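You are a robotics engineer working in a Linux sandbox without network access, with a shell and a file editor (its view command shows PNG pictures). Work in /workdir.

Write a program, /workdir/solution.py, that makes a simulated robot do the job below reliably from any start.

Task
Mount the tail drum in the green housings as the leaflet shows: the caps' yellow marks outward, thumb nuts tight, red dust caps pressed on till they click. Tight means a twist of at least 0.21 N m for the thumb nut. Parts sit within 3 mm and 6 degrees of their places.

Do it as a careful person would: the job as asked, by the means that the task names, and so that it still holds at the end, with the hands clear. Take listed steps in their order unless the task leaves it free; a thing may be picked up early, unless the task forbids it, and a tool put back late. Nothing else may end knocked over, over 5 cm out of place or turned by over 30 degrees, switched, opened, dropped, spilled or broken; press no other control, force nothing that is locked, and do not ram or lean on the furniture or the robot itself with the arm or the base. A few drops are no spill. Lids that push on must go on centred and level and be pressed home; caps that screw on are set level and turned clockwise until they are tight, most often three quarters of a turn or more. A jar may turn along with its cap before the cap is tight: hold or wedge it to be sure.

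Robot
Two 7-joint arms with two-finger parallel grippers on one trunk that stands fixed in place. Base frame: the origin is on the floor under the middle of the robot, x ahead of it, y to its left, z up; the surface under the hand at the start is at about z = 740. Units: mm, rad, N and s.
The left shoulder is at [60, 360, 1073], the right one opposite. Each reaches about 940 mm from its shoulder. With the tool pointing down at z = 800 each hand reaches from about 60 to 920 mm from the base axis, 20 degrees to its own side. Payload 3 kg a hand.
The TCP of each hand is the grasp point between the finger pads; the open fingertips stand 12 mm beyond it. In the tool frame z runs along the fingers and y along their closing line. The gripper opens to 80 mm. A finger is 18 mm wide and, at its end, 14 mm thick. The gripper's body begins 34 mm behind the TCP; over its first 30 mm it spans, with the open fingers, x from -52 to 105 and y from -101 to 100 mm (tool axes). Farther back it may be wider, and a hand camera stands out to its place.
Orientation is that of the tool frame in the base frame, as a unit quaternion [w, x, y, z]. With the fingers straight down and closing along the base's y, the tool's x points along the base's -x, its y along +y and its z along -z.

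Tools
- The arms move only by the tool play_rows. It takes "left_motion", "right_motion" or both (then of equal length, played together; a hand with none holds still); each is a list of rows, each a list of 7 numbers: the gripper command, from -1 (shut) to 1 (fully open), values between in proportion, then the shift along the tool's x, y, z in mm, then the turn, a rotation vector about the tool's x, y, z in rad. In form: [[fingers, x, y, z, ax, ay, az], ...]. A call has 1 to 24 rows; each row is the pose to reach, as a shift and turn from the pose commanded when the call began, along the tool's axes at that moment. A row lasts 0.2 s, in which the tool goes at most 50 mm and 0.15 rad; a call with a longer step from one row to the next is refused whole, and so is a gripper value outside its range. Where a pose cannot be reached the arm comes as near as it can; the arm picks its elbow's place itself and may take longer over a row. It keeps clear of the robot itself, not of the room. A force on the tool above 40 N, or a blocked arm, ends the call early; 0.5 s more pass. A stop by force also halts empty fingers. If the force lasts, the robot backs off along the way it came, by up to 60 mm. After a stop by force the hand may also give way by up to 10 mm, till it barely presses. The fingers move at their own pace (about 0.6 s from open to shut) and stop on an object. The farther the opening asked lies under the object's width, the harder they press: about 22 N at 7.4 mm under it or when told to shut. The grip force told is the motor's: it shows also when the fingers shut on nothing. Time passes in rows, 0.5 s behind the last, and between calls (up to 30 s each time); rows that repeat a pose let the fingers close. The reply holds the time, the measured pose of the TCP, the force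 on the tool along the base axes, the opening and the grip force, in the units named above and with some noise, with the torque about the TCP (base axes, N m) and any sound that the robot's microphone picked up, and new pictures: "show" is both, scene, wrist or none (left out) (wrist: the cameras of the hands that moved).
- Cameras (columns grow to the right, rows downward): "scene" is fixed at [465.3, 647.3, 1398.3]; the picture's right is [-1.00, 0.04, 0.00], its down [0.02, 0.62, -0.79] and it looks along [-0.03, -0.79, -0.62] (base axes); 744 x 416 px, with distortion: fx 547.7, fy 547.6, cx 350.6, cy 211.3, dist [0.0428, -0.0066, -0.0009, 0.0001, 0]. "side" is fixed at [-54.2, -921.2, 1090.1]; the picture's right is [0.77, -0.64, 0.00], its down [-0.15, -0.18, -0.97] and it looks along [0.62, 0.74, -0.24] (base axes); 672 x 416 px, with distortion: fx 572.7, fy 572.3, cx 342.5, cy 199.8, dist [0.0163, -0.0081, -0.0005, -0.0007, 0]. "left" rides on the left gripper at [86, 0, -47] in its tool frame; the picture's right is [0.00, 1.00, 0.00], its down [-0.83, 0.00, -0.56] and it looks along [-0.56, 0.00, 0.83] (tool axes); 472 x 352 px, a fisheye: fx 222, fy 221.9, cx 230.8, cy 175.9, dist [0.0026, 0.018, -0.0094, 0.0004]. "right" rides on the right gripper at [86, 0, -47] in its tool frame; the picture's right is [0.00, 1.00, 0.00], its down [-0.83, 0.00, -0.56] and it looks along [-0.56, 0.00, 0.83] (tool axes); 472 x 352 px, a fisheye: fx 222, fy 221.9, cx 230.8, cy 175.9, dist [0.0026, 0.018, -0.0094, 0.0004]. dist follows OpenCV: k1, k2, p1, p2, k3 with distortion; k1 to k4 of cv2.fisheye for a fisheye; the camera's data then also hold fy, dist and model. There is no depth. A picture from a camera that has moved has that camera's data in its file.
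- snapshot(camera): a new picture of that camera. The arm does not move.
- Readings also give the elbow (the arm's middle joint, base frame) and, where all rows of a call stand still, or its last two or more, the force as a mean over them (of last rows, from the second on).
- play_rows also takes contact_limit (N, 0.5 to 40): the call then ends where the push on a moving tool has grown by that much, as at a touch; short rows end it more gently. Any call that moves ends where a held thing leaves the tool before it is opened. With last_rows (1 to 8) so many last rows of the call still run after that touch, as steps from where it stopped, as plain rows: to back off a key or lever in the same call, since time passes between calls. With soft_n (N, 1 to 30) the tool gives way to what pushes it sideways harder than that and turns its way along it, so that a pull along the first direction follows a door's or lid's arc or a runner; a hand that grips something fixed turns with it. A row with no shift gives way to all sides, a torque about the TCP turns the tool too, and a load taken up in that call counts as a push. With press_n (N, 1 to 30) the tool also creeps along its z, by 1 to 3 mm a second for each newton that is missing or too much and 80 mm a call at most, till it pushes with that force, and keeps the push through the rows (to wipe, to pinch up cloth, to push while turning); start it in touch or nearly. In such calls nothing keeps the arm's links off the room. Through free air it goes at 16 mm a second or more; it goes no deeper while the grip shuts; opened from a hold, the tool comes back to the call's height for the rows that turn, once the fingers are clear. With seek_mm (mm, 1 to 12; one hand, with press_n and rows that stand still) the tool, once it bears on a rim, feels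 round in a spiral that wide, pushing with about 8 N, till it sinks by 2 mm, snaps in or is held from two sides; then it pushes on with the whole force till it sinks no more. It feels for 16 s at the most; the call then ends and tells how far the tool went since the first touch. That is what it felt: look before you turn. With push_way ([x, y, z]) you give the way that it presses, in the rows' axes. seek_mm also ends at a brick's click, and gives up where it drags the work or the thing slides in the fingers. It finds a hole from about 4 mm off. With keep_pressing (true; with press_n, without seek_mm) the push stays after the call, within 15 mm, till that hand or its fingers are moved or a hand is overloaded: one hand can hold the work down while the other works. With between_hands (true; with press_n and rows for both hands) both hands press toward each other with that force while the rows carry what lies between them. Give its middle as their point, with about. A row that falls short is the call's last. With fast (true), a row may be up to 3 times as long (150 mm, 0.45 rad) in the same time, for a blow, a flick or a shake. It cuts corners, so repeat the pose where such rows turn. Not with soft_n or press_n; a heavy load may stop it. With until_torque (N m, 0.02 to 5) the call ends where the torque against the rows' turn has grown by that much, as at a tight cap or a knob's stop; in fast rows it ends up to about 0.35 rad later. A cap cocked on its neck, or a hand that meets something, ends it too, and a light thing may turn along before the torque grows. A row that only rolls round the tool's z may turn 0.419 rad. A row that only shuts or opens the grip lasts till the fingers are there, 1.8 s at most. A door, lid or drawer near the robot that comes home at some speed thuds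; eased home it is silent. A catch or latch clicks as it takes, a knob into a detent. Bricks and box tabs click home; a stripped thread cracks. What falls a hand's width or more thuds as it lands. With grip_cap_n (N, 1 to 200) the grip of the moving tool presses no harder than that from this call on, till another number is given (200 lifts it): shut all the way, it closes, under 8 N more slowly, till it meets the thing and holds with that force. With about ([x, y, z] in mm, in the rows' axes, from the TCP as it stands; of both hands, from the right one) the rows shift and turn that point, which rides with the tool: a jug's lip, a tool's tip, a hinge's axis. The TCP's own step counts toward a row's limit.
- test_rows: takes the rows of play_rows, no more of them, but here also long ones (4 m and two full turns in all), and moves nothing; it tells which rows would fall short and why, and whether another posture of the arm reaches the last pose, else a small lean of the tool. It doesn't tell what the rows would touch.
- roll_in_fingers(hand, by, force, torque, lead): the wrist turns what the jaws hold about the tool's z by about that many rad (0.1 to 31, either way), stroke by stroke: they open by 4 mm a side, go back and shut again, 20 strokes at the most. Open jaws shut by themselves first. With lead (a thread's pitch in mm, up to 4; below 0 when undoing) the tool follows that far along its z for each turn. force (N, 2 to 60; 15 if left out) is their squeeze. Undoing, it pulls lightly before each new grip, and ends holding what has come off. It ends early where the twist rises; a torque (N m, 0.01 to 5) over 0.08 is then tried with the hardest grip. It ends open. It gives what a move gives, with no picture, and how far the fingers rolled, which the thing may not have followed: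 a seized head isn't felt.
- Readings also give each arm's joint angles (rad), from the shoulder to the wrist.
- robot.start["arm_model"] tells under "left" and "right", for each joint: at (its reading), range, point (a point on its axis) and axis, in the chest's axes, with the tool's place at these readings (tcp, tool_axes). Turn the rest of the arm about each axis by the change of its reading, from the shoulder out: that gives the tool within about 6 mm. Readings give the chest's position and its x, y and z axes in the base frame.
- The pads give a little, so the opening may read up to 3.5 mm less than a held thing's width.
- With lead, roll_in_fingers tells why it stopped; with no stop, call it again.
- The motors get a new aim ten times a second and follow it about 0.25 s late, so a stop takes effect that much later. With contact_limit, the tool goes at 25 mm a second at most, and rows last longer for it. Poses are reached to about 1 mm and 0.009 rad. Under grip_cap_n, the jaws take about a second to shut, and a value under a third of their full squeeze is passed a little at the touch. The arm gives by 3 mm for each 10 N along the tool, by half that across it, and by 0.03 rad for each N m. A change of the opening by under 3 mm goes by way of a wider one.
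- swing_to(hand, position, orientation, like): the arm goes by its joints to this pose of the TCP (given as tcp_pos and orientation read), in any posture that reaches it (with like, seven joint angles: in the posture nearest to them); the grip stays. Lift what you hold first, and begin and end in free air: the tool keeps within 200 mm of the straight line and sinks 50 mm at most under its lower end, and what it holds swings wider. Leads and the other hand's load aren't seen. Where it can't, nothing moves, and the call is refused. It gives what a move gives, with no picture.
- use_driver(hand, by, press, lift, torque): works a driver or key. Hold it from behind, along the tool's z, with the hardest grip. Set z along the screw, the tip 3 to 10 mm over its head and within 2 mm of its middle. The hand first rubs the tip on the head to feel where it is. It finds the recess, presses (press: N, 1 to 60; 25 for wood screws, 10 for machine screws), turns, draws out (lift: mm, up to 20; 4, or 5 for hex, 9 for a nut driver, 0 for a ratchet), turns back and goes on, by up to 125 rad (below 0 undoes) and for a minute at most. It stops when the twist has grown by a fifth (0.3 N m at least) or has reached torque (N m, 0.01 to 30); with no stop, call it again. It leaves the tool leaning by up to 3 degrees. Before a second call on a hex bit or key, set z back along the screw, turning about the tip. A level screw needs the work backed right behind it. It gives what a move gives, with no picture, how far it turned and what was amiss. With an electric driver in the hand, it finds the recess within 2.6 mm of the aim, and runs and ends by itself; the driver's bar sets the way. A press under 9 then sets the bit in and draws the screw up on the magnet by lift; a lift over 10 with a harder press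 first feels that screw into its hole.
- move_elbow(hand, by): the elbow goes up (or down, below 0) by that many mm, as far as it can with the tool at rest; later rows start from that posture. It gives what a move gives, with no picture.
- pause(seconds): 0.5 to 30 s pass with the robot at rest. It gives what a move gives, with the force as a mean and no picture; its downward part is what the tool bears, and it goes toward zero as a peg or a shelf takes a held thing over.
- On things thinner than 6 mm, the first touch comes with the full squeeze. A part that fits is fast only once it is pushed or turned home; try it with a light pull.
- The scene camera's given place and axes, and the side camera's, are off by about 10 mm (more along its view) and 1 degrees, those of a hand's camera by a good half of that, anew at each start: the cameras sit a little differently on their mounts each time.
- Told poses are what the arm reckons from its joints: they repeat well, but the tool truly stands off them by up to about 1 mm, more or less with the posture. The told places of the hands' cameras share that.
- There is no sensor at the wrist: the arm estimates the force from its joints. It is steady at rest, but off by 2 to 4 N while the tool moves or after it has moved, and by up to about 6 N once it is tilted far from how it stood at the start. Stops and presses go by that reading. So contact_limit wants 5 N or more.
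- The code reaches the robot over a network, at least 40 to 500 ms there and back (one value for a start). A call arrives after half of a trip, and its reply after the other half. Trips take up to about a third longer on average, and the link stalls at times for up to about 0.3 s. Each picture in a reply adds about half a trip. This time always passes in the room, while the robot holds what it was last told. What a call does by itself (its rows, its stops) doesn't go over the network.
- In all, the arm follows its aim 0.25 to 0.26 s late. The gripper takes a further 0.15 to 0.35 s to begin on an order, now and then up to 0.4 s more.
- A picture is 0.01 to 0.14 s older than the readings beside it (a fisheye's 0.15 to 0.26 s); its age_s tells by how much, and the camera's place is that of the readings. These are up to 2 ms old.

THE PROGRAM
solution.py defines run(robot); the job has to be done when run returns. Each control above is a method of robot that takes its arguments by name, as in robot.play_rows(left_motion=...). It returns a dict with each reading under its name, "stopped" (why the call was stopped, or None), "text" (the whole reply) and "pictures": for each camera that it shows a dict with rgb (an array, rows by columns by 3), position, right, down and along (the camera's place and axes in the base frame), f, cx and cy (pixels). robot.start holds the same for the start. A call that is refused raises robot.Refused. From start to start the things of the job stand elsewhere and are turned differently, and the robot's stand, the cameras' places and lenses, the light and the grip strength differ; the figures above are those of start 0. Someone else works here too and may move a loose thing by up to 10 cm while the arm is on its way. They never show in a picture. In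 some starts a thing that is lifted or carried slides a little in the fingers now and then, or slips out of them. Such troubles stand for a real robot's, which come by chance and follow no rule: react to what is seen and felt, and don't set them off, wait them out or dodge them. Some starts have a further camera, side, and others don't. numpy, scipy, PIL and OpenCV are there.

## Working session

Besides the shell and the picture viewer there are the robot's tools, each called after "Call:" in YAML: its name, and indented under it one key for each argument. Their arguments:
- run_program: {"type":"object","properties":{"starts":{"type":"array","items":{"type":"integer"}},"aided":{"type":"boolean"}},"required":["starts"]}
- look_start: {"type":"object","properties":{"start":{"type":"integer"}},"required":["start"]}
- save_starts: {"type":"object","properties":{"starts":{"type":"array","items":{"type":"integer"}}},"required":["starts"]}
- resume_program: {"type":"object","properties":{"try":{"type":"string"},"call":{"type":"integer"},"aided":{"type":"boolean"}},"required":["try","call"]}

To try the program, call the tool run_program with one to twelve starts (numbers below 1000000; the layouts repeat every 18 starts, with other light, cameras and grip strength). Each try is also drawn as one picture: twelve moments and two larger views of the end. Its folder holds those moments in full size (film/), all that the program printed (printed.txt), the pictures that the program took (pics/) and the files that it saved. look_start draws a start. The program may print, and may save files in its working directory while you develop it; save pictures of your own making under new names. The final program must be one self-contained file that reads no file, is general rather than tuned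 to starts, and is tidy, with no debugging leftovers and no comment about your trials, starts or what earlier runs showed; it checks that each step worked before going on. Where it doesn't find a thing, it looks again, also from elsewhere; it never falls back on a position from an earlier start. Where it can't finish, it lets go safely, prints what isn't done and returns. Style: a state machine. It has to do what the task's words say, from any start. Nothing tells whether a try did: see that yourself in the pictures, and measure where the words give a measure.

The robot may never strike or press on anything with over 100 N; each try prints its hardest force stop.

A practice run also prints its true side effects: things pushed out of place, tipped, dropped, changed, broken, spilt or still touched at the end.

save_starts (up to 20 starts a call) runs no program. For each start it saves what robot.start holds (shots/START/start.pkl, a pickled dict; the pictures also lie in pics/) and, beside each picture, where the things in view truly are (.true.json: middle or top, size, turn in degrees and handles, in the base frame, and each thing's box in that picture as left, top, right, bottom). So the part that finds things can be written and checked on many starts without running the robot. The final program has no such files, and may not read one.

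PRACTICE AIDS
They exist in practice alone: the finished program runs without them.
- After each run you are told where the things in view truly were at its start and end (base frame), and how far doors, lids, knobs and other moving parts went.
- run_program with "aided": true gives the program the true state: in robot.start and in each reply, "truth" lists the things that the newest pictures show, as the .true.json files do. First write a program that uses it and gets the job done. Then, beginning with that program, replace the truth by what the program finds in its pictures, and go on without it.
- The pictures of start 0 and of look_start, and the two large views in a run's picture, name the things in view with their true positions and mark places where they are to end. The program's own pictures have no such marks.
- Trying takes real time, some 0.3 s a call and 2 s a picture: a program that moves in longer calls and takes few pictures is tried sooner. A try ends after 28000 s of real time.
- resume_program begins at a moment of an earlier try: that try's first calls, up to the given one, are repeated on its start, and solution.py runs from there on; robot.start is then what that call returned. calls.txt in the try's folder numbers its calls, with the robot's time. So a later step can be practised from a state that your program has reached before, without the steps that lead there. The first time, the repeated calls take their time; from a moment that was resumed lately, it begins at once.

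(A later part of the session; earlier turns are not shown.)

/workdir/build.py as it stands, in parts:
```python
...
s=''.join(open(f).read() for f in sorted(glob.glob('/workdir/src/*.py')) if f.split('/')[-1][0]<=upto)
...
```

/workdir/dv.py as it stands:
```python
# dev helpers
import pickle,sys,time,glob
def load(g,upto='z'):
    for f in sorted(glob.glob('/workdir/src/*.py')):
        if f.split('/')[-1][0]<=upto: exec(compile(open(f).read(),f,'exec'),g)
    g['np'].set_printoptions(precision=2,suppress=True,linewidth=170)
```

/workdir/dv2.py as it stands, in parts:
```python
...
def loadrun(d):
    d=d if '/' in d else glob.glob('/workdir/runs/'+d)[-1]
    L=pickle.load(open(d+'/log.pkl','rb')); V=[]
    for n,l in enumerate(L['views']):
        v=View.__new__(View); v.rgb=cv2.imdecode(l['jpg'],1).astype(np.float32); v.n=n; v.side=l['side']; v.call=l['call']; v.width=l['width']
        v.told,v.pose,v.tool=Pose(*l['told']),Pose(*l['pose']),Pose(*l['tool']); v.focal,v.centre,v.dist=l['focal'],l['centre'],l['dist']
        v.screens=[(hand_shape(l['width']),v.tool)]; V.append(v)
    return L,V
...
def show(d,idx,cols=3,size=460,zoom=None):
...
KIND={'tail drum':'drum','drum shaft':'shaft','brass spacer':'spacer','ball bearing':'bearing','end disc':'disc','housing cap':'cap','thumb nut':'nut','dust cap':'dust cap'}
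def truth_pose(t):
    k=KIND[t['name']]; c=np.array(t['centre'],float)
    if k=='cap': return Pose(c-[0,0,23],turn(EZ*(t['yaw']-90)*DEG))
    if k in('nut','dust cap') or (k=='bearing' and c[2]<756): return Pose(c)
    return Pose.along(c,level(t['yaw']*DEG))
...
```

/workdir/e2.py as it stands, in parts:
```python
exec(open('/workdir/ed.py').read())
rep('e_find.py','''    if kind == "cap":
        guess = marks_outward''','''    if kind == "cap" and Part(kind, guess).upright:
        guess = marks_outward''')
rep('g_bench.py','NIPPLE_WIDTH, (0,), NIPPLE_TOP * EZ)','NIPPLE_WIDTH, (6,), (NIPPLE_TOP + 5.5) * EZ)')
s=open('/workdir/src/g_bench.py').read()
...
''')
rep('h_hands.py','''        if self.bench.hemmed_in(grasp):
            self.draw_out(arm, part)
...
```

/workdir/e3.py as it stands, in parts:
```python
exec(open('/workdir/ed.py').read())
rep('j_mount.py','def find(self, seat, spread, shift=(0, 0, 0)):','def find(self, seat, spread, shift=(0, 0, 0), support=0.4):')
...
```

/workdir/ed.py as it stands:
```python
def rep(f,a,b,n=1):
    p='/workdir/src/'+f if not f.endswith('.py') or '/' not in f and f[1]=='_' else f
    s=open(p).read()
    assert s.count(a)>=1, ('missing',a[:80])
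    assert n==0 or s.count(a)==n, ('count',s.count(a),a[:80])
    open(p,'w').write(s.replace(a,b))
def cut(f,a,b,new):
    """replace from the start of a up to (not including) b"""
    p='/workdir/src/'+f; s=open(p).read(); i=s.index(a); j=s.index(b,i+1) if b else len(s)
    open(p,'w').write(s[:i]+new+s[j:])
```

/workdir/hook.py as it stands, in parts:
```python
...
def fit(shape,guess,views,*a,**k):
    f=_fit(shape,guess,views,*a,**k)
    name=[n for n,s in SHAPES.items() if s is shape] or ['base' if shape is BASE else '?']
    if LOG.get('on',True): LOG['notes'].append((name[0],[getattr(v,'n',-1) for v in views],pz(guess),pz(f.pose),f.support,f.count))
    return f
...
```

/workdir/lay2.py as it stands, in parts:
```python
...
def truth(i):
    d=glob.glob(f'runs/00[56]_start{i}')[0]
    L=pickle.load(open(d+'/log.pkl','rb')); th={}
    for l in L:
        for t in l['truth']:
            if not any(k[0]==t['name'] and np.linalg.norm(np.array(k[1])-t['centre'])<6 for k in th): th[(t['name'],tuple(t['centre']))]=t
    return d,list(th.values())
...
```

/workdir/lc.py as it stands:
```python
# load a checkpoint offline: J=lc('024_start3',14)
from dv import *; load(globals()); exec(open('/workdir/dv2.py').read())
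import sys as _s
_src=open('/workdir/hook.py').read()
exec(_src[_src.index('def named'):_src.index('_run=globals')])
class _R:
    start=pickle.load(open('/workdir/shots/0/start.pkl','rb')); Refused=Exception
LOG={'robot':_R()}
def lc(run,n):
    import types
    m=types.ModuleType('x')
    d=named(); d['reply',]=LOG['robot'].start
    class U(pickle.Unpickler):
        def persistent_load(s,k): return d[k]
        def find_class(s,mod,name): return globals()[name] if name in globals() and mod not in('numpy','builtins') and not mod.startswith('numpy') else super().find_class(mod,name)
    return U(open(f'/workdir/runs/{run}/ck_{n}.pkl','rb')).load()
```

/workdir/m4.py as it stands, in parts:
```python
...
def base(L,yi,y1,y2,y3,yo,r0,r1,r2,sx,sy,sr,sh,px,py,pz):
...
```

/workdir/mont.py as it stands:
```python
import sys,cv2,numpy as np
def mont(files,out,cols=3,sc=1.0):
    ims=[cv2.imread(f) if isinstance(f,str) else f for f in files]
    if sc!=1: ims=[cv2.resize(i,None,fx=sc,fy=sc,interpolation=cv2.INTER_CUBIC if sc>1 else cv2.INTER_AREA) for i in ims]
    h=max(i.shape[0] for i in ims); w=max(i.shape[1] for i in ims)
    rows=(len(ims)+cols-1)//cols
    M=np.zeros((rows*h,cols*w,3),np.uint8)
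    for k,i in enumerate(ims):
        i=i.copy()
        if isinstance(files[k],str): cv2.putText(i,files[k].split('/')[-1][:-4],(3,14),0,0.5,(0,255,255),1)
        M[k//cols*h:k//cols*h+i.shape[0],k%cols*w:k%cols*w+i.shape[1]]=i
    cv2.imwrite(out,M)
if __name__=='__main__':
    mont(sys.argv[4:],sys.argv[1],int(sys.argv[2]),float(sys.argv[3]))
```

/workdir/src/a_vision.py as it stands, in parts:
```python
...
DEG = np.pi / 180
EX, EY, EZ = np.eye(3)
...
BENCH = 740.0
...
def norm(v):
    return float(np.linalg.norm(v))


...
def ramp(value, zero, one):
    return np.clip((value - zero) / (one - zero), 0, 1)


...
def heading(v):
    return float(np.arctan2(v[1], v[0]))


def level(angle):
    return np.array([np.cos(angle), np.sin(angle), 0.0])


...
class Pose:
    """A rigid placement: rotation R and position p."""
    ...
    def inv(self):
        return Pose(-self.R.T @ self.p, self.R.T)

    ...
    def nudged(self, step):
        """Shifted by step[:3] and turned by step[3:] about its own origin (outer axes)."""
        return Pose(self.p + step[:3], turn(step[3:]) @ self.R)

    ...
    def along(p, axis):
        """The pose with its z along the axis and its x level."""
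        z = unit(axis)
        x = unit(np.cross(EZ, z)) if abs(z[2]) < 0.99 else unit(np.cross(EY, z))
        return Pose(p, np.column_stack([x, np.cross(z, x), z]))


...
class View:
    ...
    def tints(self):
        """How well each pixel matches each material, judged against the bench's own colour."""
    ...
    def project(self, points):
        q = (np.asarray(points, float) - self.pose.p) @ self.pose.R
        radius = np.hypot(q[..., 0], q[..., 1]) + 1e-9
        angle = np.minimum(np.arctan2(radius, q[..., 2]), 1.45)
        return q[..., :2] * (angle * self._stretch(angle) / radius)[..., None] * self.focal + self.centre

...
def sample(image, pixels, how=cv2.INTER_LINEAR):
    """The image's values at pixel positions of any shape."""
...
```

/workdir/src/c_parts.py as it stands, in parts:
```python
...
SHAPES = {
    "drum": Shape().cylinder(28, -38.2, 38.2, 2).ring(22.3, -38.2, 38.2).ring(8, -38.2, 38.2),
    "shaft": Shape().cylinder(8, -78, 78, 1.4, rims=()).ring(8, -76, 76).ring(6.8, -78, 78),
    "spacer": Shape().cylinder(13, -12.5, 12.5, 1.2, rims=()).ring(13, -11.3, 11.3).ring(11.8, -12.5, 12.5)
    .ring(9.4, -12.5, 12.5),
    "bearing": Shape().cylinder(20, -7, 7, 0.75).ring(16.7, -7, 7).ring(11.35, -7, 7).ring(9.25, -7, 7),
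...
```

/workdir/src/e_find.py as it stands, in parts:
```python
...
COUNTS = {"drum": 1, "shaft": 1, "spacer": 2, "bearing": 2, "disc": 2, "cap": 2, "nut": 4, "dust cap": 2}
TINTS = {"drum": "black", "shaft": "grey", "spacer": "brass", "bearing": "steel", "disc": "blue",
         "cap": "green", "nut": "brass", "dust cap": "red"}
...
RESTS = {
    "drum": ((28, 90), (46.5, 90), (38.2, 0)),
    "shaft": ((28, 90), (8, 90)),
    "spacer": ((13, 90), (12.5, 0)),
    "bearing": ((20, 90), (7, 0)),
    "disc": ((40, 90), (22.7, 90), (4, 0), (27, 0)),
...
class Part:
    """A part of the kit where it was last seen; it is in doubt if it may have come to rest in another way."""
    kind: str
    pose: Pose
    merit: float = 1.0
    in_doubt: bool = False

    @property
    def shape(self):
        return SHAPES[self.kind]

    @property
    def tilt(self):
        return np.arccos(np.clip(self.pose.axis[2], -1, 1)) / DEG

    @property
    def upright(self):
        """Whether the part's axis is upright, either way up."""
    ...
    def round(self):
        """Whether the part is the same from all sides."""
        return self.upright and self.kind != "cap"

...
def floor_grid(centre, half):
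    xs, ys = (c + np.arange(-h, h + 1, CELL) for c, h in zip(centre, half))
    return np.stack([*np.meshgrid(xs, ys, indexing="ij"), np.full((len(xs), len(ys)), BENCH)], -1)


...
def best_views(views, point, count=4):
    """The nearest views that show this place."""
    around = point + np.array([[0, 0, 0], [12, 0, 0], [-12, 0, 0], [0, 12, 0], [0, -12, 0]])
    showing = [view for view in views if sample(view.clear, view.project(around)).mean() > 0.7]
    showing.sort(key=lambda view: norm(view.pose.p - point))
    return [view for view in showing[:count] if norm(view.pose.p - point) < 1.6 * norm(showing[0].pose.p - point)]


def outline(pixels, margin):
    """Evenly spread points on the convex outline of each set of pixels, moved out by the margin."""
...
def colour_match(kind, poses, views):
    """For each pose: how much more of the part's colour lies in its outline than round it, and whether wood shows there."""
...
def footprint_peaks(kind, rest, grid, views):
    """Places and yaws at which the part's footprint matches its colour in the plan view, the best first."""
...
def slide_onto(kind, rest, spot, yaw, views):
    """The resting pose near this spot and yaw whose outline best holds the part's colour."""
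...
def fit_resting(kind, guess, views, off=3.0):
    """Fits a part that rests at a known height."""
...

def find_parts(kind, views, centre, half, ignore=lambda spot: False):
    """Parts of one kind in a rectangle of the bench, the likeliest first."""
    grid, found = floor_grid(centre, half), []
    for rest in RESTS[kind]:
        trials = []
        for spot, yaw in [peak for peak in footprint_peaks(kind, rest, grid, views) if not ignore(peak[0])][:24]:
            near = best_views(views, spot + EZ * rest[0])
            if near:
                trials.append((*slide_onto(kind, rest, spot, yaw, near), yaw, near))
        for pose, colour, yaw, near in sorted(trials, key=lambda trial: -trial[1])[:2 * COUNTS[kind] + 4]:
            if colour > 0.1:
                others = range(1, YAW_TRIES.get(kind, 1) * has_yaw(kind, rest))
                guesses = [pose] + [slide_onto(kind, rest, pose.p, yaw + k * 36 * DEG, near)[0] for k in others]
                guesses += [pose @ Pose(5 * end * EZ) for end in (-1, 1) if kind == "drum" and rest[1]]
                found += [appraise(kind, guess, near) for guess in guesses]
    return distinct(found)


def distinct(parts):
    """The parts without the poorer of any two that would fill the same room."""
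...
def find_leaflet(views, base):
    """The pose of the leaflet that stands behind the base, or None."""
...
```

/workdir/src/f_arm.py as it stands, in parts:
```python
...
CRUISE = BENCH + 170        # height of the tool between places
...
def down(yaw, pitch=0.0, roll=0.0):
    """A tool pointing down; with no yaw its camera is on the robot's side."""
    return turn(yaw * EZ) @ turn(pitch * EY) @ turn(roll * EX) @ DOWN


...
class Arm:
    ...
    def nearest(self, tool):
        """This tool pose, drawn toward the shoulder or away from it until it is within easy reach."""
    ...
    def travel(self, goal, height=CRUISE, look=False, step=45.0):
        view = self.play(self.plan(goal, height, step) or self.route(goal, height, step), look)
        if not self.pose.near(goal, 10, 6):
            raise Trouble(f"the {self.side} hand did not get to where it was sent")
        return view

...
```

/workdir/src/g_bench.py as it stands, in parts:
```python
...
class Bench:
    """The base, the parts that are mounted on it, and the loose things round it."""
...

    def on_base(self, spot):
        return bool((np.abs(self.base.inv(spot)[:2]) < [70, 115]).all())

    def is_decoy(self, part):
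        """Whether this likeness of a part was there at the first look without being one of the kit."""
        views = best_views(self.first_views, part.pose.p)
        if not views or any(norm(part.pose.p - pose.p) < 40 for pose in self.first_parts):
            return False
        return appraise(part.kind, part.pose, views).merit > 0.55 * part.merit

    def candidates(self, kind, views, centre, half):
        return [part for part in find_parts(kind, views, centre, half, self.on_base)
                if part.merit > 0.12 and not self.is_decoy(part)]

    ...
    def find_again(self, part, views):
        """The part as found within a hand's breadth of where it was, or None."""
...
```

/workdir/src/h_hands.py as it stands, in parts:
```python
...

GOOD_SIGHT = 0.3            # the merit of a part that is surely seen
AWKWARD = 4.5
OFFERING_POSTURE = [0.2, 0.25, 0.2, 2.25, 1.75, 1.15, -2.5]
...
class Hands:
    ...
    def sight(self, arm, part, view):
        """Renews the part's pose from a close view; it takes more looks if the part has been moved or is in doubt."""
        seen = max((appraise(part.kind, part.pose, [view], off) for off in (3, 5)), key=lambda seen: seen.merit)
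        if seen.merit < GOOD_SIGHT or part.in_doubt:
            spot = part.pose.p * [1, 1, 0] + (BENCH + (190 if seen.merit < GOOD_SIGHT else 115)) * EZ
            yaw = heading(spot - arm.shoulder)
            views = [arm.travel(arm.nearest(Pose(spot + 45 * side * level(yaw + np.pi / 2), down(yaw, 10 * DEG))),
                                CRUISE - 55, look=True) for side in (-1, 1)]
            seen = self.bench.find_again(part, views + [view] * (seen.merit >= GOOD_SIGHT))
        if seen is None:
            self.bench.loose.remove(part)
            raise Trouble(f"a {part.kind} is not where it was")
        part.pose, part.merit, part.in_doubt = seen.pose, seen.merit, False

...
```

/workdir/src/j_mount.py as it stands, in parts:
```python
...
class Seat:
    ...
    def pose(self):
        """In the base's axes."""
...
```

```bash
cd /workdir && grep -v "^ *$\|truth" runs/059_start80/printed.txt | cut -c1-420 | head -24; grep -h -B1 -A1 "passed its limit" runs/059_start8[67]/printed.txt | cut -c1-150; cat dv2.py; python -c "
exec(open('/workdir/lc.py').read())
L,V=loadrun('059_start80')
print([(i,v['side'],v['call']) for i,v in enumerate(L['views'][:28])])
show('059_start80',[18,19,20,21,22,23,24,25])
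"
```

```text
STATE SURVEY t0 call 0 j [[0.1, -0.2, 0.1], [0.2, 0.1, 0.1]]
calib [array([ 1.38,  2.03, -0.22]), array([1.95, 3.84, 7.01])]
stock [560.06 -29.83 783.94] drum(583,290,768)0.66 shaft(782,-235,748)0.40 spacer(351,-221,752)0.54 spacer(686,127,752)0.53 bearing(359,265,760)0.48 bearing(341,-144,759)0.47 disc(409,195,779)0.62 disc(411,-339,779)0.58 cap(518,181,740)0.61 cap(602,-198,739)0.58 nut(505,274,747)0.69 nut(437,-397,747)0.67 nut(514,-303,747)0.62 nut(672,194,747)0.61 dust cap(668,-29,747)0.65 dust cap(450,126,748)0.60
STATE DRUM t38 call 14 j [[0.2, -0.1, 0.4], [-0.1, -0.3, 0.0]]
pick left spacer cost 0.0 True [687.66 127.09 753.02] moved [ 0.9  -0.    0.04] merit 0.39 w 25.2 [0.15 0.   3.68] t71
   hold v28 spacer  [0.15 0.   3.68] firm [-0.    0.47  0.39] free [-0.44  0.45  0.69] ax [ 0.01 -0.    0.  ] 0.55
   [28 t82] play_rows stopped in row 3 (left hand): TOUCH []
FERRY put down spacer [ 480.41 -189.82  753.13]
pick left drum cost 0.0 True [582.81 290.14 767.65] moved [-0.36 -0.42 -0.4 ] merit 0.63 w 55.4 [-1.08  0.    1.79] t98
   [41 t105] swing_to  []
   SWING left [510.1   0.2 985.4] [-0.239, 0.36, 0.621, 2.309, 1.784, 1.227, -1.11]
STATE SHAFT t105 call 42 j [[-0.2, 0.4, 0.6], [-0.1, -0.6, -0.2]]
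AGAIN shaft [ 782.63 -235.5   748.02] -> (array([627.69, -79.89, 767.96]), array([ 0.01, -1.  , -0.  ]), 0.32)
pick right shaft cost 137.7 False [627.69 -79.89 767.96] moved [-154.94  155.61   19.95] merit 0.32 w 24.8 None t115
AGAIN shaft [627.69 -79.89 767.96] -> (array([768.8 ,  12.97, 748.02]), array([ 0.22, -0.98,  0.  ]), 0.4)
pick right shaft cost 7.1 False [768.8   12.97 748.02] moved [141.11  92.86 -19.95] merit 0.40 w 24.8 None t127
   [58 t133] play_rows stopped in row 17 (right hand): the force on the tool passed its limit at 40 N (the readings are from after the stop) []
TROUBLE While putting the shaft through the drum: a move was stopped in row 17 (right hand): the force on the tool passed its limit at 40 N (the readings are from after the stop); the commanded pose is now the measured one. t133 call 58 views 38
STATE RECOVER t133 call 58 j [[-0.6, 0.3, 0.3], [0.3, 1.1, 0.2]]
stock [559.38 -30.15 784.1 ] disc(409,195,779)0.62 disc(411,-339,779)0.58 cap(518,181,740)0.61 cap(602,-198,739)0.58 nut(505,274,747)0.69 nut(437,-397,747)0.67 nut(514,-303,747)0.62 nut(672,194,747)0.61 dust cap(668,-29,747)0.65 dust cap(450,126,748)0.60 shaft(551,354,767)0.45 spacer(351,-221,753)0.59 spacer(482,-192,752)0.54 bearing(412,-129,760)0.49 bearing(415,-47,760)0.46
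STATE SHAFT t148 call 65 j [[-0.6, 0.3, 0.3], [-0.2, -0.2, 0.1]]
TROUBLE While putting the shaft through the drum: no shaft is seen within reach. t148 call 65 views 42
STATE RECOVER t148 call 65 j [[-0.6, 0.3, 0.3], [-0.2, -0.2, 0.1]]
stock [559.63 -30.25 784.17] disc(409,195,779)0.62 disc(411,-339,779)0.58 cap(518,181,740)0.61 cap(602,-198,739)0.58 nut(505,274,747)0.69 nut(437,-397,747)0.67 nut(514,-303,747)0.62 nut(672,194,747)0.61 dust cap(668,-29,747)0.65 dust cap(450,126,748)0.60 shaft(488,354,768)0.51 spacer(482,-192,752)0.54 spacer(351,-221,752)0.54 bearing(340,-143,759)0.47 bearing(358,268,759)0.38
   base v155 [508.56 -80.35 784.63] -0.19 0.78 1
   [547 t1511] play_rows stopped in row 3 (left hand): the force on the tool passed its limit at 40 N (the readings are from after the stop) []
STATE NUTS t1523 call 554 j [[0.3, 0.7, 0.7], [-0.1, -0.6, -0.4]]
--
   base v136 [509.1   70.44 784.79] -0.13 0.71 1
   [403 t896] play_rows stopped in row 3 (left hand): the force on the tool passed its limit at 40 N (the readings are from after the stop) []
STATE NUTS t900 call 405 j [[0.2, 0.1, 0.3], [-0.1, -0.6, -0.1]]
from mont import mont
def R_of(q): return Rotation.from_quat([q[1],q[2],q[3],q[0]]).as_matrix()
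def overlay(view,items,zoom=None,size=420,gam=0.8):
    """items: (shape,pose); zoom: (centre3d, half mm)"""
    im=(255*(view.rgb/255)**gam).astype(np.uint8)[:,:,::-1]
    if zoom is not None:
        c=view.project(zoom[0]); h=zoom[1]*222/norm(np.array(zoom[0])-view.pose.p); s=size/(2*h); o=c-h; W=H=size
    else: s=size/352; o=np.zeros(2); W,H=int(472*s),size
    im=cv2.warpAffine(im,np.array([[s,0,-o[0]*s],[0,s,-o[1]*s]]),(W,H),flags=cv2.INTER_CUBIC)
    for k,(sh,po) in enumerate(items):
        P,_=shown_edges(sh,po,view)
        for q in (view.project(P)-o)*s: cv2.circle(im,(int(q[0]*8),int(q[1]*8)),7,[(255,255,0),(255,0,255),(0,255,0),(0,0,255)][k%4],-1,cv2.LINE_AA,3)
    return im
def views0():
    sys.path.insert(0,'/workdir')
    V,_=pickle.load(open('/workdir/v/views0.pkl','rb')); out=[]
    for v in V:
        w=View(v.pic); w.pose=Pose(v.p,v.R); out.append(w)
    return out
def shapefit(make,p0,guess,views,spread,axes=np.eye(3),step=0.2,rounds=4):
    """fit shape parameters together with the pose (dev)"""
    p=np.array(p0,float); pose=guess
    for r in range(rounds):
        pose=fit(make(*p),pose if r else guess,views,spread,axes).pose
        sh=make(*p); J=[];O=[];T=[]
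        from scipy.spatial import cKDTree
        for v in views:
            P,Tn=shown_edges(sh,pose,v)
            if len(P)<8: continue
            n,o,s=seek_edges(v,P,Tn,2.5); px=v.project(P); cols=[]
            for k in range(len(p)):
                q=p.copy(); q[k]+=0.02; P2,_=shown_edges(make(*q),pose,v)
                d,i=cKDTree(P2).query(P); cols.append(np.where(d<0.1,((v.project(P2[i])-px)*n).sum(1)/0.02,0))
            pull=np.stack([((v.project(P+0.1*e)-px)*n).sum(1) for e in np.eye(3)],1)*10
            J.append(np.hstack([np.array(cols).T,pull@axes,np.cross(P-pose.p,pull)@axes*DEG])); O.append(o); T.append(np.tanh(s/.06)**2)
        J=np.vstack(J);O=np.concatenate(O);T=np.concatenate(T); x=np.zeros(J.shape[1])
        pr=np.diag(np.concatenate([np.full(len(p),.3),10/np.array(spread,float)**2]))
        for _ in range(5):
            w=T/(1+((O-J@x)/.8)**2)**2; x=np.linalg.solve(J.T*w@J+pr,J.T*w@O)
        p+=x[:len(p)]
    f=fit(make(*p),pose,views,spread,axes)
    return p,f
def loadrun(d):
    d=d if '/' in d else glob.glob('/workdir/runs/'+d)[-1]
    L=pickle.load(open(d+'/log.pkl','rb')); V=[]
    for n,l in enumerate(L['views']):
        v=View.__new__(View); v.rgb=cv2.imdecode(l['jpg'],1).astype(np.float32); v.n=n; v.side=l['side']; v.call=l['call']; v.width=l['width']
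        v.told,v.pose,v.tool=Pose(*l['told']),Pose(*l['pose']),Pose(*l['tool']); v.focal,v.centre,v.dist=l['focal'],l['centre'],l['dist']
        v.screens=[(hand_shape(l['width']),v.tool)]; V.append(v)
    return L,V
def shape_of(n): return BASE if n=='base' else SHAPES.get(n)
def show(d,idx,cols=3,size=460,zoom=None):
    L,V=loadrun(d); ims=[]
    for i in idx:
        i%=len(V)
        N=[n for n in L['notes'] if i in n[1] and shape_of(n[0])]
        last={}
        for n in N: last[n[0],tuple((n[3][0]/15).round())]=n
        items=[(shape_of(n[0]),Pose(*n[3])) for n in last.values()]
        im=overlay(V[i],items,(items[-1][1].p,zoom) if zoom and items else None,size)
        cv2.putText(im,f'{i} {V[i].side[0]} c{V[i].call} '+' '.join('%s %.2f'%(n[0],n[4]) for n in last.values()),(3,14),0,0.45,(0,255,255),1); ims.append(im)
    mont(ims,'/workdir/v/a.png',cols)
KIND={'tail drum':'drum','drum shaft':'shaft','brass spacer':'spacer','ball bearing':'bearing','end disc':'disc','housing cap':'cap','thumb nut':'nut','dust cap':'dust cap'}
def truth_pose(t):
    k=KIND[t['name']]; c=np.array(t['centre'],float)
    if k=='cap': return Pose(c-[0,0,23],turn(EZ*(t['yaw']-90)*DEG))
    if k in('nut','dust cap') or (k=='bearing' and c[2]<756): return Pose(c)
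    return Pose.along(c,level(t['yaw']*DEG))
def dataset(i,tags=('high',)):
    d=glob.glob(f'/workdir/runs/00[56]_start{i}')[0]; cal=pickle.load(open('/workdir/v/cal.pkl','rb')); V=[]
    for l in pickle.load(open(d+'/log.pkl','rb')):
        if l['tag'] in tags:
            h=l['cam']; v=View(l['pic']); x=cal[d[9:],h]; v.pose=v.told@Pose(x[:3],turn(x[3:]/100)); v.side=h
            v.tool=Pose(l['last'][h+'_tcp_pos'],R_of(l['last'][h+'_orientation'])); v.screens=[(hand_shape(80),v.tool)]; V.append(v)
    return V,[(KIND[t['name']],truth_pose(t)) for t in pickle.load(open('/workdir/v/truth.pkl','rb'))[i]]
[(0, 'left', 1), (1, 'right', 1), (2, 'left', 2), (3, 'right', 2), (4, 'left', 3), (5, 'right', 3), (6, 'left', 4), (7, 'right', 4), (8, 'left', 5), (9, 'right', 5), (10, 'left', 6), (11, 'right', 6), (12, 'left', 7), (13, 'right', 7), (14, 'left', 8), (15, 'right', 8), (16, 'left', 9), (17, 'right', 9), (18, 'left', 11), (19, 'right', 11), (20, 'left', 12), (21, 'right', 12), (22, 'left', 13), (23, 'right', 13), (24, 'left', 14), (25, 'right', 14), (26, 'left', 18), (27, 'left', 20)]
```

View /workdir/v/a.png

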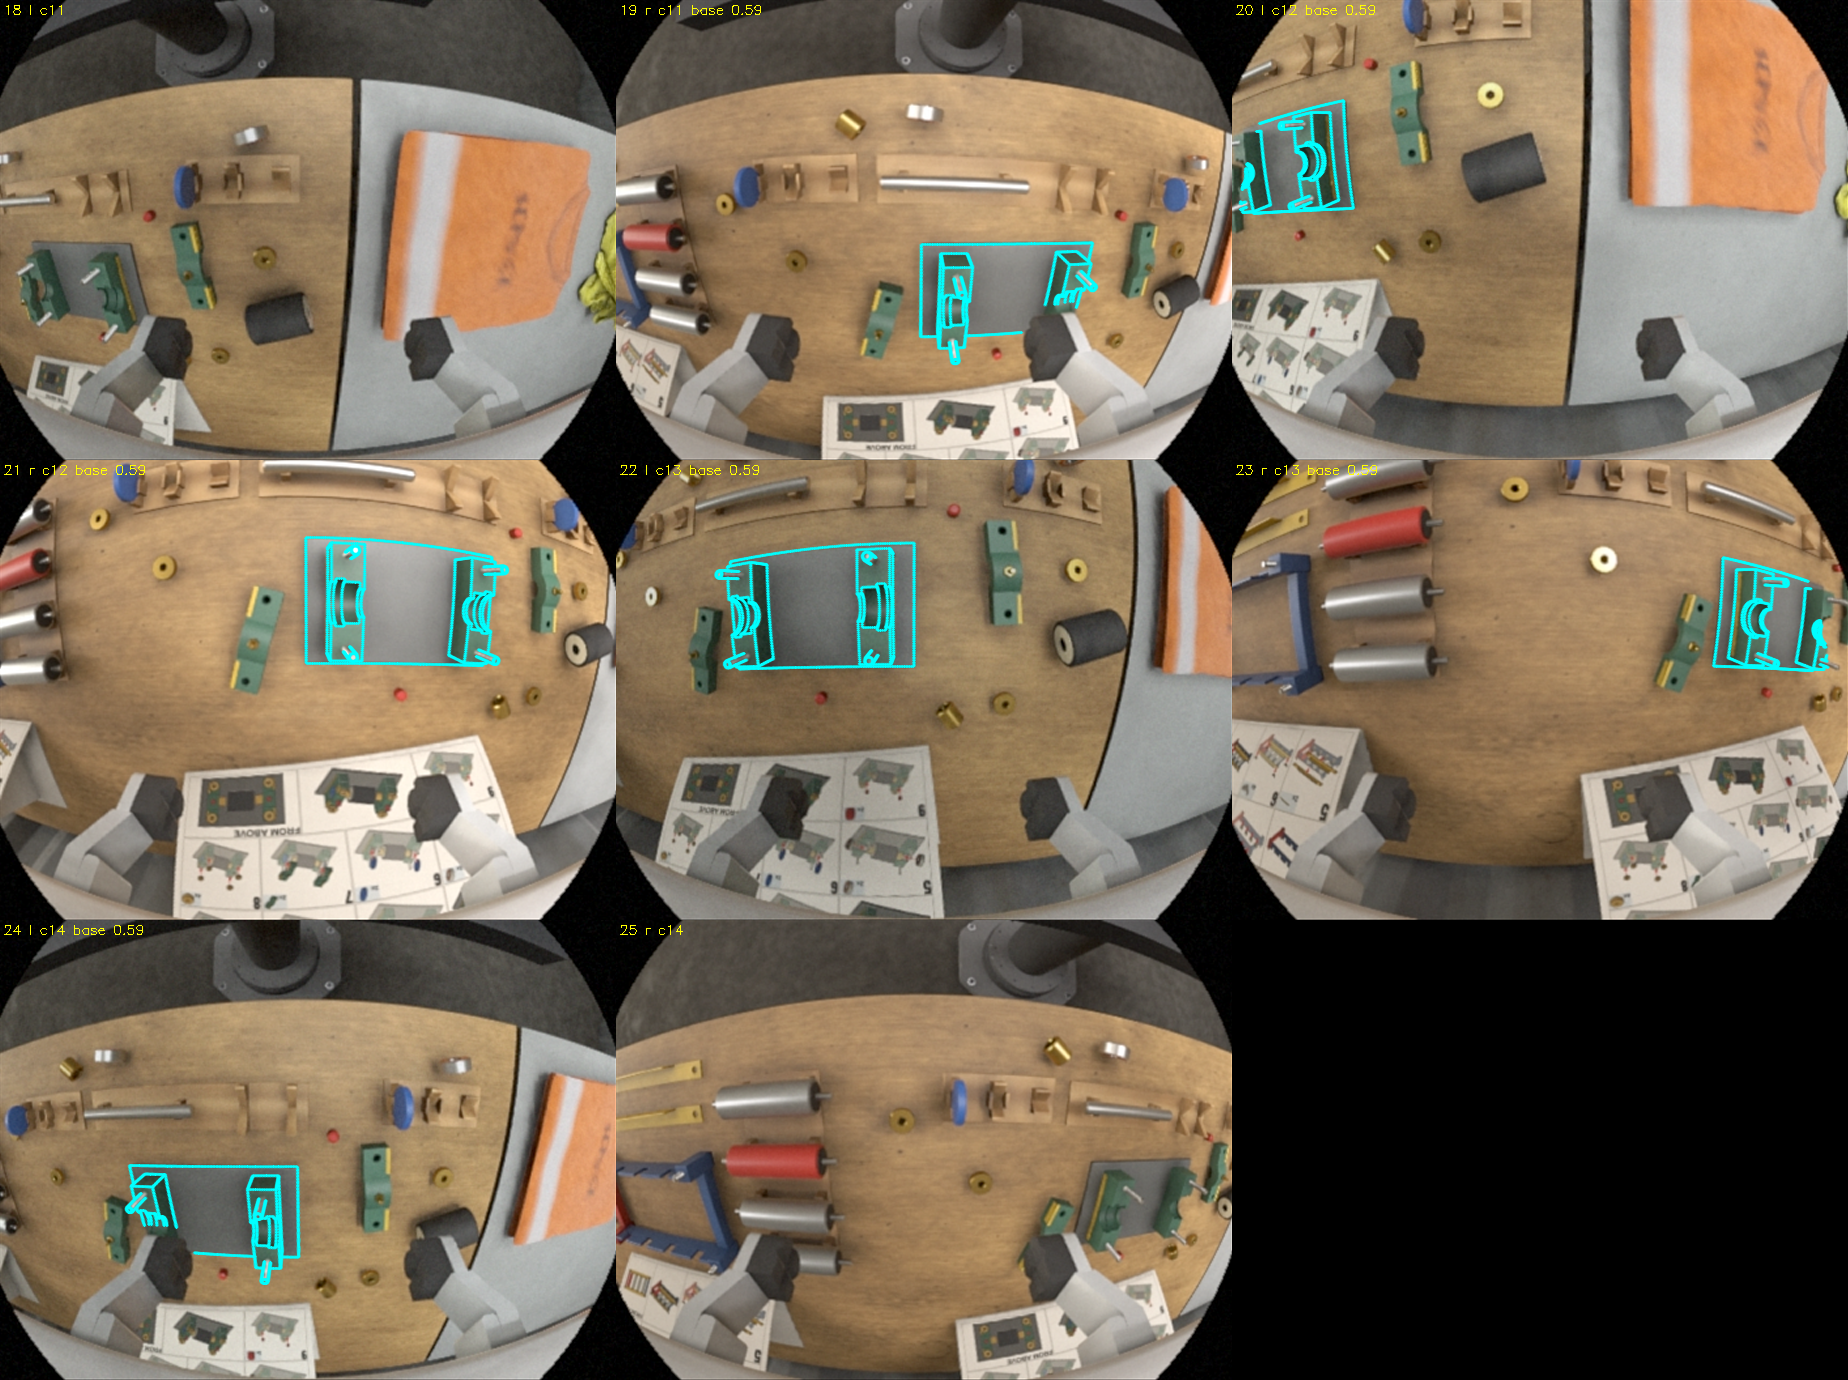

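```bash
cd /workdir && cat > t5.py <<'EOF'
exec(open('/workdir/lc.py').read())
L,V=loadrun('059_start80')
views=V[18:26]
c=np.array([540,-30]); half=(335,500)
for p in find_parts('shaft',views,c,half)[:6]: print('found',p.pose.p,p.pose.axis,round(p.merit,2))
tp=Pose.along([414,-109,768],level(-91*DEG))
near=best_views(views,tp.p); print([v.n for v in near])
r=fit_resting('shaft',tp,near); print(r.pose.p,r.support,colour_match('shaft',[r.pose],near))
grid=floor_grid(c,half)
for rest in RESTS['shaft']:
    pk=footprint_peaks('shaft',rest,grid,views)
    print(rest,len(pk),[(i,p[0][:2],round(p[1]/DEG)) for i,p in enumerate(pk) if norm(p[0][:2]-tp.p[:2])<60])
    tr=[]
    for spot,yaw in pk[:24]:
        n=best_views(views,spot+EZ*rest[0])
        if n: s=slide_onto('shaft',rest,spot,yaw,n); tr.append((round(s[1],2),s[0].p[:2].round()))
    print(sorted(tr,key=lambda t:-t[0])[:10])
ims=[np.clip(v.tints['grey']*255,0,255).astype(np.uint8)[...,None].repeat(3,2) for v in (V[19],V[21],V[24])]
mont(ims,'/workdir/v/a.png',3)
EOF
python t5.py
```

```text
found [ 782.63 -235.53  748.02] [ 0.13 -0.99 -0.  ] 0.4
found [ 411.   -110.59  768.04] [-0.07 -1.   -0.  ] 0.35
found [498.87 -29.19 747.86] [ 0. -1. -0.] 0.23
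found [292.14 215.35 768.  ] [-0. -1. -0.] 0.23
found [ 292.05 -248.57  768.  ] [ 0.01 -1.   -0.  ] 0.2
found [ 563.29 -136.96  748.08] [ 1. -0. -0.] 0.19
[19, 21, 24, 22]
[ 414.63 -109.99  767.9 ] 0.5945112208039729 (array([0.67]), array([1.]))
(28, 90) 140 [(0, array([ 415., -110.]), 0), (76, array([376., -98.]), 142)]
[(np.float64(0.71), array([ 412., -111.])), (np.float64(0.45), array([ 290., -452.])), (np.float64(0.44), array([289., 217.])), (np.float64(0.44), array([ 289., -248.])), (np.float64(0.44), array([ 290., -478.])), (np.float64(0.43), array([288., 139.])), (np.float64(0.43), array([ 290., -285.])), (np.float64(0.43), array([288., -18.])), (np.float64(0.43), array([289., -88.])), (np.float64(0.43), array([ 290., -417.]))]
(8, 90) 133 [(48, array([ 415., -113.]), 0), (126, array([379., -95.]), 142)]
[(np.float64(0.58), array([ 782., -236.])), (np.float64(0.53), array([ 777., -198.])), (np.float64(0.52), array([498., -30.])), (np.float64(0.51), array([ 562., -135.])), (np.float64(0.51), array([ 769., -128.])), (np.float64(0.51), array([ 771., -145.])), (np.float64(0.48), array([498., -68.])), (np.float64(0.48), array([498.,   8.])), (np.float64(0.48), array([750.,  28.])), (np.float64(0.47), array([549.,  77.]))]
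```

```bash
cd /workdir && cat t3.py | head -40; ls runs | grep -v "^0[01]" | tr '\n' ' '; grep -v "^ *$\|truth" runs/059_start82/printed.txt | cut -c1-200 | sed -n 7,14p; python -c "
exec(open('/workdir/lc.py').read())
L,V=loadrun('059_start82')
for n in L['notes']:
    if n[0]=='spacer' and n[1][0] in(29,30,31,32,33): print(n[1],n[3][0],round(n[4],2))
show('059_start82',[29,30,31,32,33,34],zoom=45,size=300,cols=6)
"
```

```text
# margins of the first survey for two wood ramps
from dv import *; load(globals()); exec(open('/workdir/dv2.py').read())
def appraise(kind, guess, views, off=3.0):
    result = fit_resting(kind, guess, views, off)
    contrast, wood = colour_match(kind, [result.pose], views)
    p=Part(kind, result.pose, float(np.sqrt(max(contrast[0], 0) * ramp(wood[0], 0, 0.3)) * result.support)); p.c=(contrast[0],wood[0],result.support)
    return p
RESTS['drum']+=((38.2,0),)
out=[]
for d in sorted(glob.glob('/workdir/runs/'+sys.argv[1])):
    L,V=loadrun(d); N=[n for n in L['notes'] if n[0]=='base' and len(n[1])>2]
    n=[n for n in N if min(n[1])>=17][0]; k=18 if max(n[1])<26 else 20; W=V[k:k+8]
    B=Bench(Pose(*n[3])); t=time.time()
    F=distinct([p for kind in COUNTS for p in B.candidates(kind,W,B.base.p[:2]-[20,0],(335,500))])
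    out.append((d,[(p.kind,p.pose.p,p.c) for p in F]))
    s=d[-7:]
    for kind,c in COUNTS.items():
        for top in (.3,.6):
            m=sorted([np.sqrt(max(p.c[0],0)*ramp(p.c[1],0,top))*p.c[2] for p in F if p.kind==kind],reverse=True)+[0]*5
            if top==.3: show_=m[c-1]-m[c]<.22
            if show_: s+=(' %s'%kind if top==.3 else '')+' %.2f/%.2f'%(m[c-1],m[c])
    print(s,'%.0fs'%(time.time()-t),flush=True)
020_start0 021_start0 021_start15 021_start3 021_start5 021_start8 022_start6 023_start0 023_start15 023_start3 023_start5 023_start6 024_start0 024_start15 024_start3 024_start5 024_start6 025_start0 026_start19 026_start20 026_start21 026_start24 026_start26 026_start29 026_start30 026_start31 026_start33 026_start35 027_start36 027_start40 027_start41 027_start42 027_start43 027_start45 027_start46 027_start47 027_start50 027_start52 028_start40 029_start40 030_start40 031_start40 032_start40 033_start40 034_start40 035_start41 036_start40 037_start40 038_start40 039_start40 040_start40 041_start40 042_start40 043_start1 043_start2 043_start4 043_start7 044_start2 045_start7 046_start54 046_start55 046_start56 046_start57 046_start58 046_start59 046_start60 046_start61 046_start62 046_start63 047_start57 048_start55 049_start60 050_start55 051_start55 052_start64 052_start65 052_start66 052_start67 052_start68 052_start69 052_start70 052_start71 052_start72 052_start73 052_start74 052_start75 053_start72 054_start65 055_start65 056_start72 057_start70 058_start67 059_start76 059_start77 059_start78 059_start79 059_start80 059_start81 059_start82 059_start83 059_start84 059_start85 059_start86 059_start87    [26 t83] play_rows stopped in row 3 (right hand): TOUCH []
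FERRY put down spacer [ 634.43 -223.47  753.24]
AGAIN spacer [371.89 322.05 752.97] -> (array([371.6 , 322.38, 752.97]), array([-0.7 ,  0.71,  0.  ]), 0.47)
pick left spacer cost 5.6 False [371.6  322.38 752.97] moved [-0.29  0.33  0.  ] merit 0.47 w 34.6 None t96
AGAIN spacer [371.6  322.38 752.97] -> (array([371.78, 321.86, 753.02]), array([-0.7 ,  0.72,  0.  ]), 0.45)
pick left spacer cost 4.8 False [371.78 321.86 753.02] moved [ 0.18 -0.52  0.05] merit 0.45 w 34.6 None t104
AGAIN spacer [371.78 321.86 753.02] -> (array([371.28, 321.95, 753.04]), array([-0.7 ,  0.72,  0.  ]), 0.46)
pick left spacer cost 5.1 False [371.28 321.95 753.04] moved [-0.5   0.1   0.02] merit 0.46 w 34.6 None t113
[29] [371.7  322.49 752.98] 0.35
[29] [371.73 322.48 752.97] 0.35
[32] [371.6  322.17 753.01] 0.36
[32] [372.93 322.41 752.95] 0.34
```

View /workdir/v/a.png

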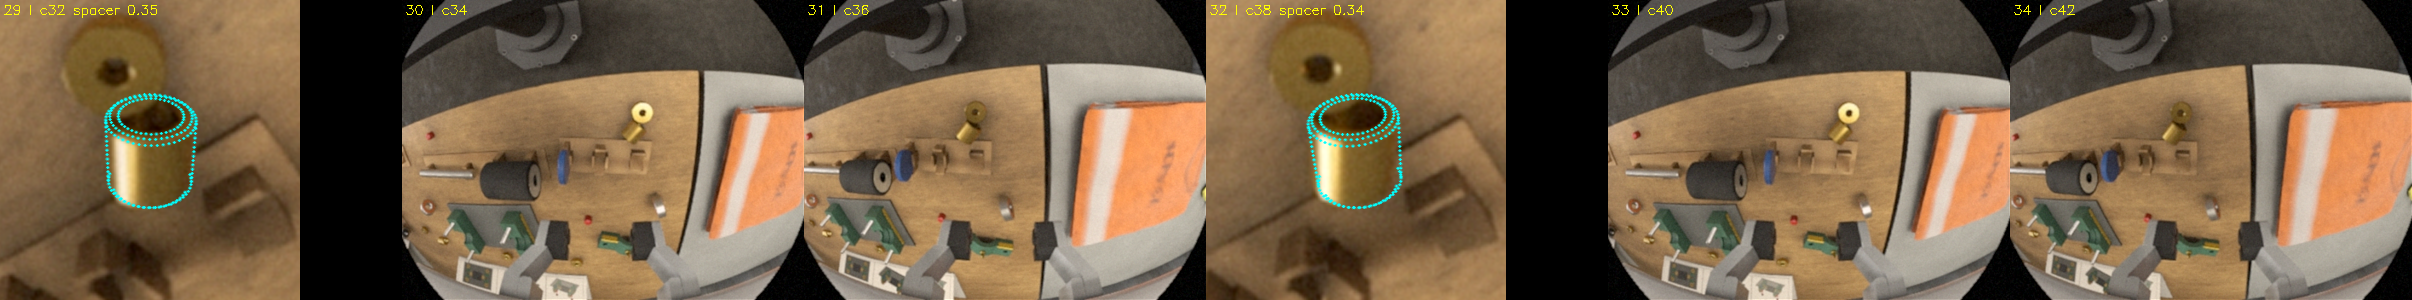

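```bash
cd /workdir && cat > e4.py <<'EOF'
exec(open('/workdir/ed.py').read())
rep('e_find.py','''    in_doubt: bool = False

    @property
    def shape''','''    in_doubt: bool = False
    good_sight: float = 0.3     # the merit with which one close view is enough

    @property
    def shape''')
rep('h_hands.py','''GOOD_SIGHT = 0.3            # the merit of a part that is surely seen
''','')
cut('h_hands.py','        seen = max((appraise(part.kind, part.pose, [view], off)','        if seen is None:','''        seen = close = max((appraise(part.kind, part.pose, [view], off) for off in (3, 5)), key=lambda seen: seen.merit)
        good = close.merit >= part.good_sight
        if part.in_doubt or not good:
            spot = part.pose.p * [1, 1, 0] + (BENCH + (115 if good else 190)) * EZ
            yaw = heading(spot - arm.shoulder)
            views = [arm.travel(arm.nearest(Pose(spot + 45 * side * level(yaw + np.pi / 2), down(yaw, 10 * DEG))),
                                CRUISE - 55, look=True) for side in (-1, 1)]
            seen = self.bench.find_again(part, views + [view] * good)
            if seen and not good and norm(seen.pose.p - close.pose.p) < 3:
                part.good_sight = max(0.8 * close.merit, 0.12)
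''')
rep('e_find.py','''                guesses += [pose @ Pose(5 * end * EZ) for end in (-1, 1) if kind == "drum" and rest[1]]
                found += [appraise(kind, guess, near) for guess in guesses]
''','''                found += [polished(appraise(kind, guess, near), near) for guess in guesses]
''')
rep('e_find.py','''def find_parts(''','''def polished(part, views):
    """The best of some fits round this one, for the long parts on which a gleam or a rim can mislead a fit."""
    if part.kind not in ("drum", "shaft") or part.upright or part.merit < 0.15:
        return part
    across = np.cross(part.pose.axis, EZ)
    steps = [[*(5 * part.pose.axis), 0, 0, 0], [*(2.5 * across), 0, 0, 0], [0, 0, 0, 0, 0, 3 * DEG]]
    others = [appraise(part.kind, part.pose.nudged(sign * np.array(step)), views) for step in steps for sign in (-1, 1)]
    return max([part] + others, key=lambda seen: seen.merit)


def find_parts(''')
rep('g_bench.py','''    def on_base(self, spot):
        return bool((np.abs(self.base.inv(spot)[:2]) < [70, 115]).all())
''','''    def covered(self, points):
        """Which of these points are over the base plate or under the leaflet."""
        covered = (np.abs(self.base.inv(points)[..., :2]) < [72, 117]).all(-1)
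        if self.leaflet:
            behind = self.leaflet.inv(points * [1, 1, 0] + BENCH * EZ)
            covered |= (behind[..., 0] > -3) & (np.abs(behind[..., 1]) < 212)
        return covered
''')
rep('g_bench.py','''        return [part for part in find_parts(kind, views, centre, half, self.on_base)
                if part.merit > 0.12 and not self.is_decoy(part)]''','''        return [part for part in find_parts(kind, views, centre, half, self.covered) if part.merit > 0.12
                and self.covered(part.pose(part.shape.core)).mean() < 0.3 and not self.is_decoy(part)]''')
EOF
python e4.py; python build.py hook.py dev.py; cat dv.py; cat > t6.py <<'EOF'
# margins of the first survey:  t6.py PART(0/1) kinds
from dv import *; load(globals()); exec(open('/workdir/dv2.py').read())
def colour_match(kind, poses, views):
    points = np.array([pose(SHAPES[kind].core) for pose in poses])
    sums = np.zeros((6, len(poses)))
    for view in views:
        pixels = view.project(points)
        around = outline(pixels, 1.5 + 3 * view.focal[0] / norm(view.pose.p - poses[0].p))
        inner, outer = sample(view.clear, pixels), sample(view.clear, around)
        own = view.tints[TINTS[kind]]
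        o=sample(own, around) * outer
        worst=ndimage.uniform_filter1d(o,16,axis=1,mode='wrap').max(1)*40
        sums += [(sample(own, pixels) * inner).sum(1), inner.sum(1), o.sum(1),
                 (sample(view.tints["wood"], around) * outer).sum(1), outer.sum(1),worst]
    global LAST; LAST=(sums[0] / (sums[1] + 3))[0],(sums[2] / (sums[4] + 1))[0],(sums[5] / (sums[4] + 1))[0],(sums[3] / (sums[4] + 1))[0]
    return sums[0] / (sums[1] + 3) - sums[2] / (sums[4] + 1), ramp(sums[3] / (sums[4] + 1), 0, 0.3)
_ap=appraise
def appraise(kind,guess,views,off=3.0):
    p=_ap(kind,guess,views,off); p.c=LAST+(p.merit/(1e-9+np.sqrt(max(LAST[0]-LAST[1],0)*ramp(LAST[3],0,.3))),); return p
TR=pickle.load(open('/workdir/v/truth.pkl','rb'))
out=[]
ds=[d for p in('026','027','046','052','059') for d in sorted(glob.glob('/workdir/runs/%s_*'%p))][int(sys.argv[1])::2]
for d in ds:
    L,V=loadrun(d); N=[n for n in L['notes'] if n[0]=='base' and len(n[1])>2]
    n=[n for n in N if min(n[1])>=17][0]; k=18 if max(n[1])<26 else 20; W=V[k:k+8]
    B=Bench(Pose(*n[3])); B.leaflet=find_leaflet(W,B.base); t=time.time()
    F=distinct([p for kind in COUNTS for p in B.candidates(kind,W,B.base.p[:2]-[20,0],(335,500))])
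    T=[(KIND[t['name']],truth_pose(t)) for t in TR[int(d.split('start')[-1])%18] if t['name'] in KIND]
    out.append((d,[(p.kind,p.pose.p,p.c,any(k==p.kind and norm(q.p-p.pose.p)<8 for k,q in T)) for p in F]))
    print(d[-7:],'%.0fs'%(time.time()-t),flush=True)
    pickle.dump(out,open('/workdir/v/t6_%s.pkl'%sys.argv[1],'wb'))
EOF
(OMP_NUM_THREADS=1 python t6.py 0 > v/t6_0.txt 2>&1 & OMP_NUM_THREADS=1 python t6.py 1 > v/t6_1.txt 2>&1; wait); tail -n 3 v/t6_0.txt v/t6_1.txt
```

```text
2515 lines
# dev helpers
import pickle,sys,time,glob
def load(g,upto='z'):
    for f in sorted(glob.glob('/workdir/src/*.py')):
        if f.split('/')[-1][0]<=upto: exec(compile(open(f).read(),f,'exec'),g)
    g['np'].set_printoptions(precision=2,suppress=True,linewidth=170)
==> v/t6_0.txt <==
start82 20s
start84 20s
start86 18s

==> v/t6_1.txt <==
start83 20s
start85 19s
start87 20s
```

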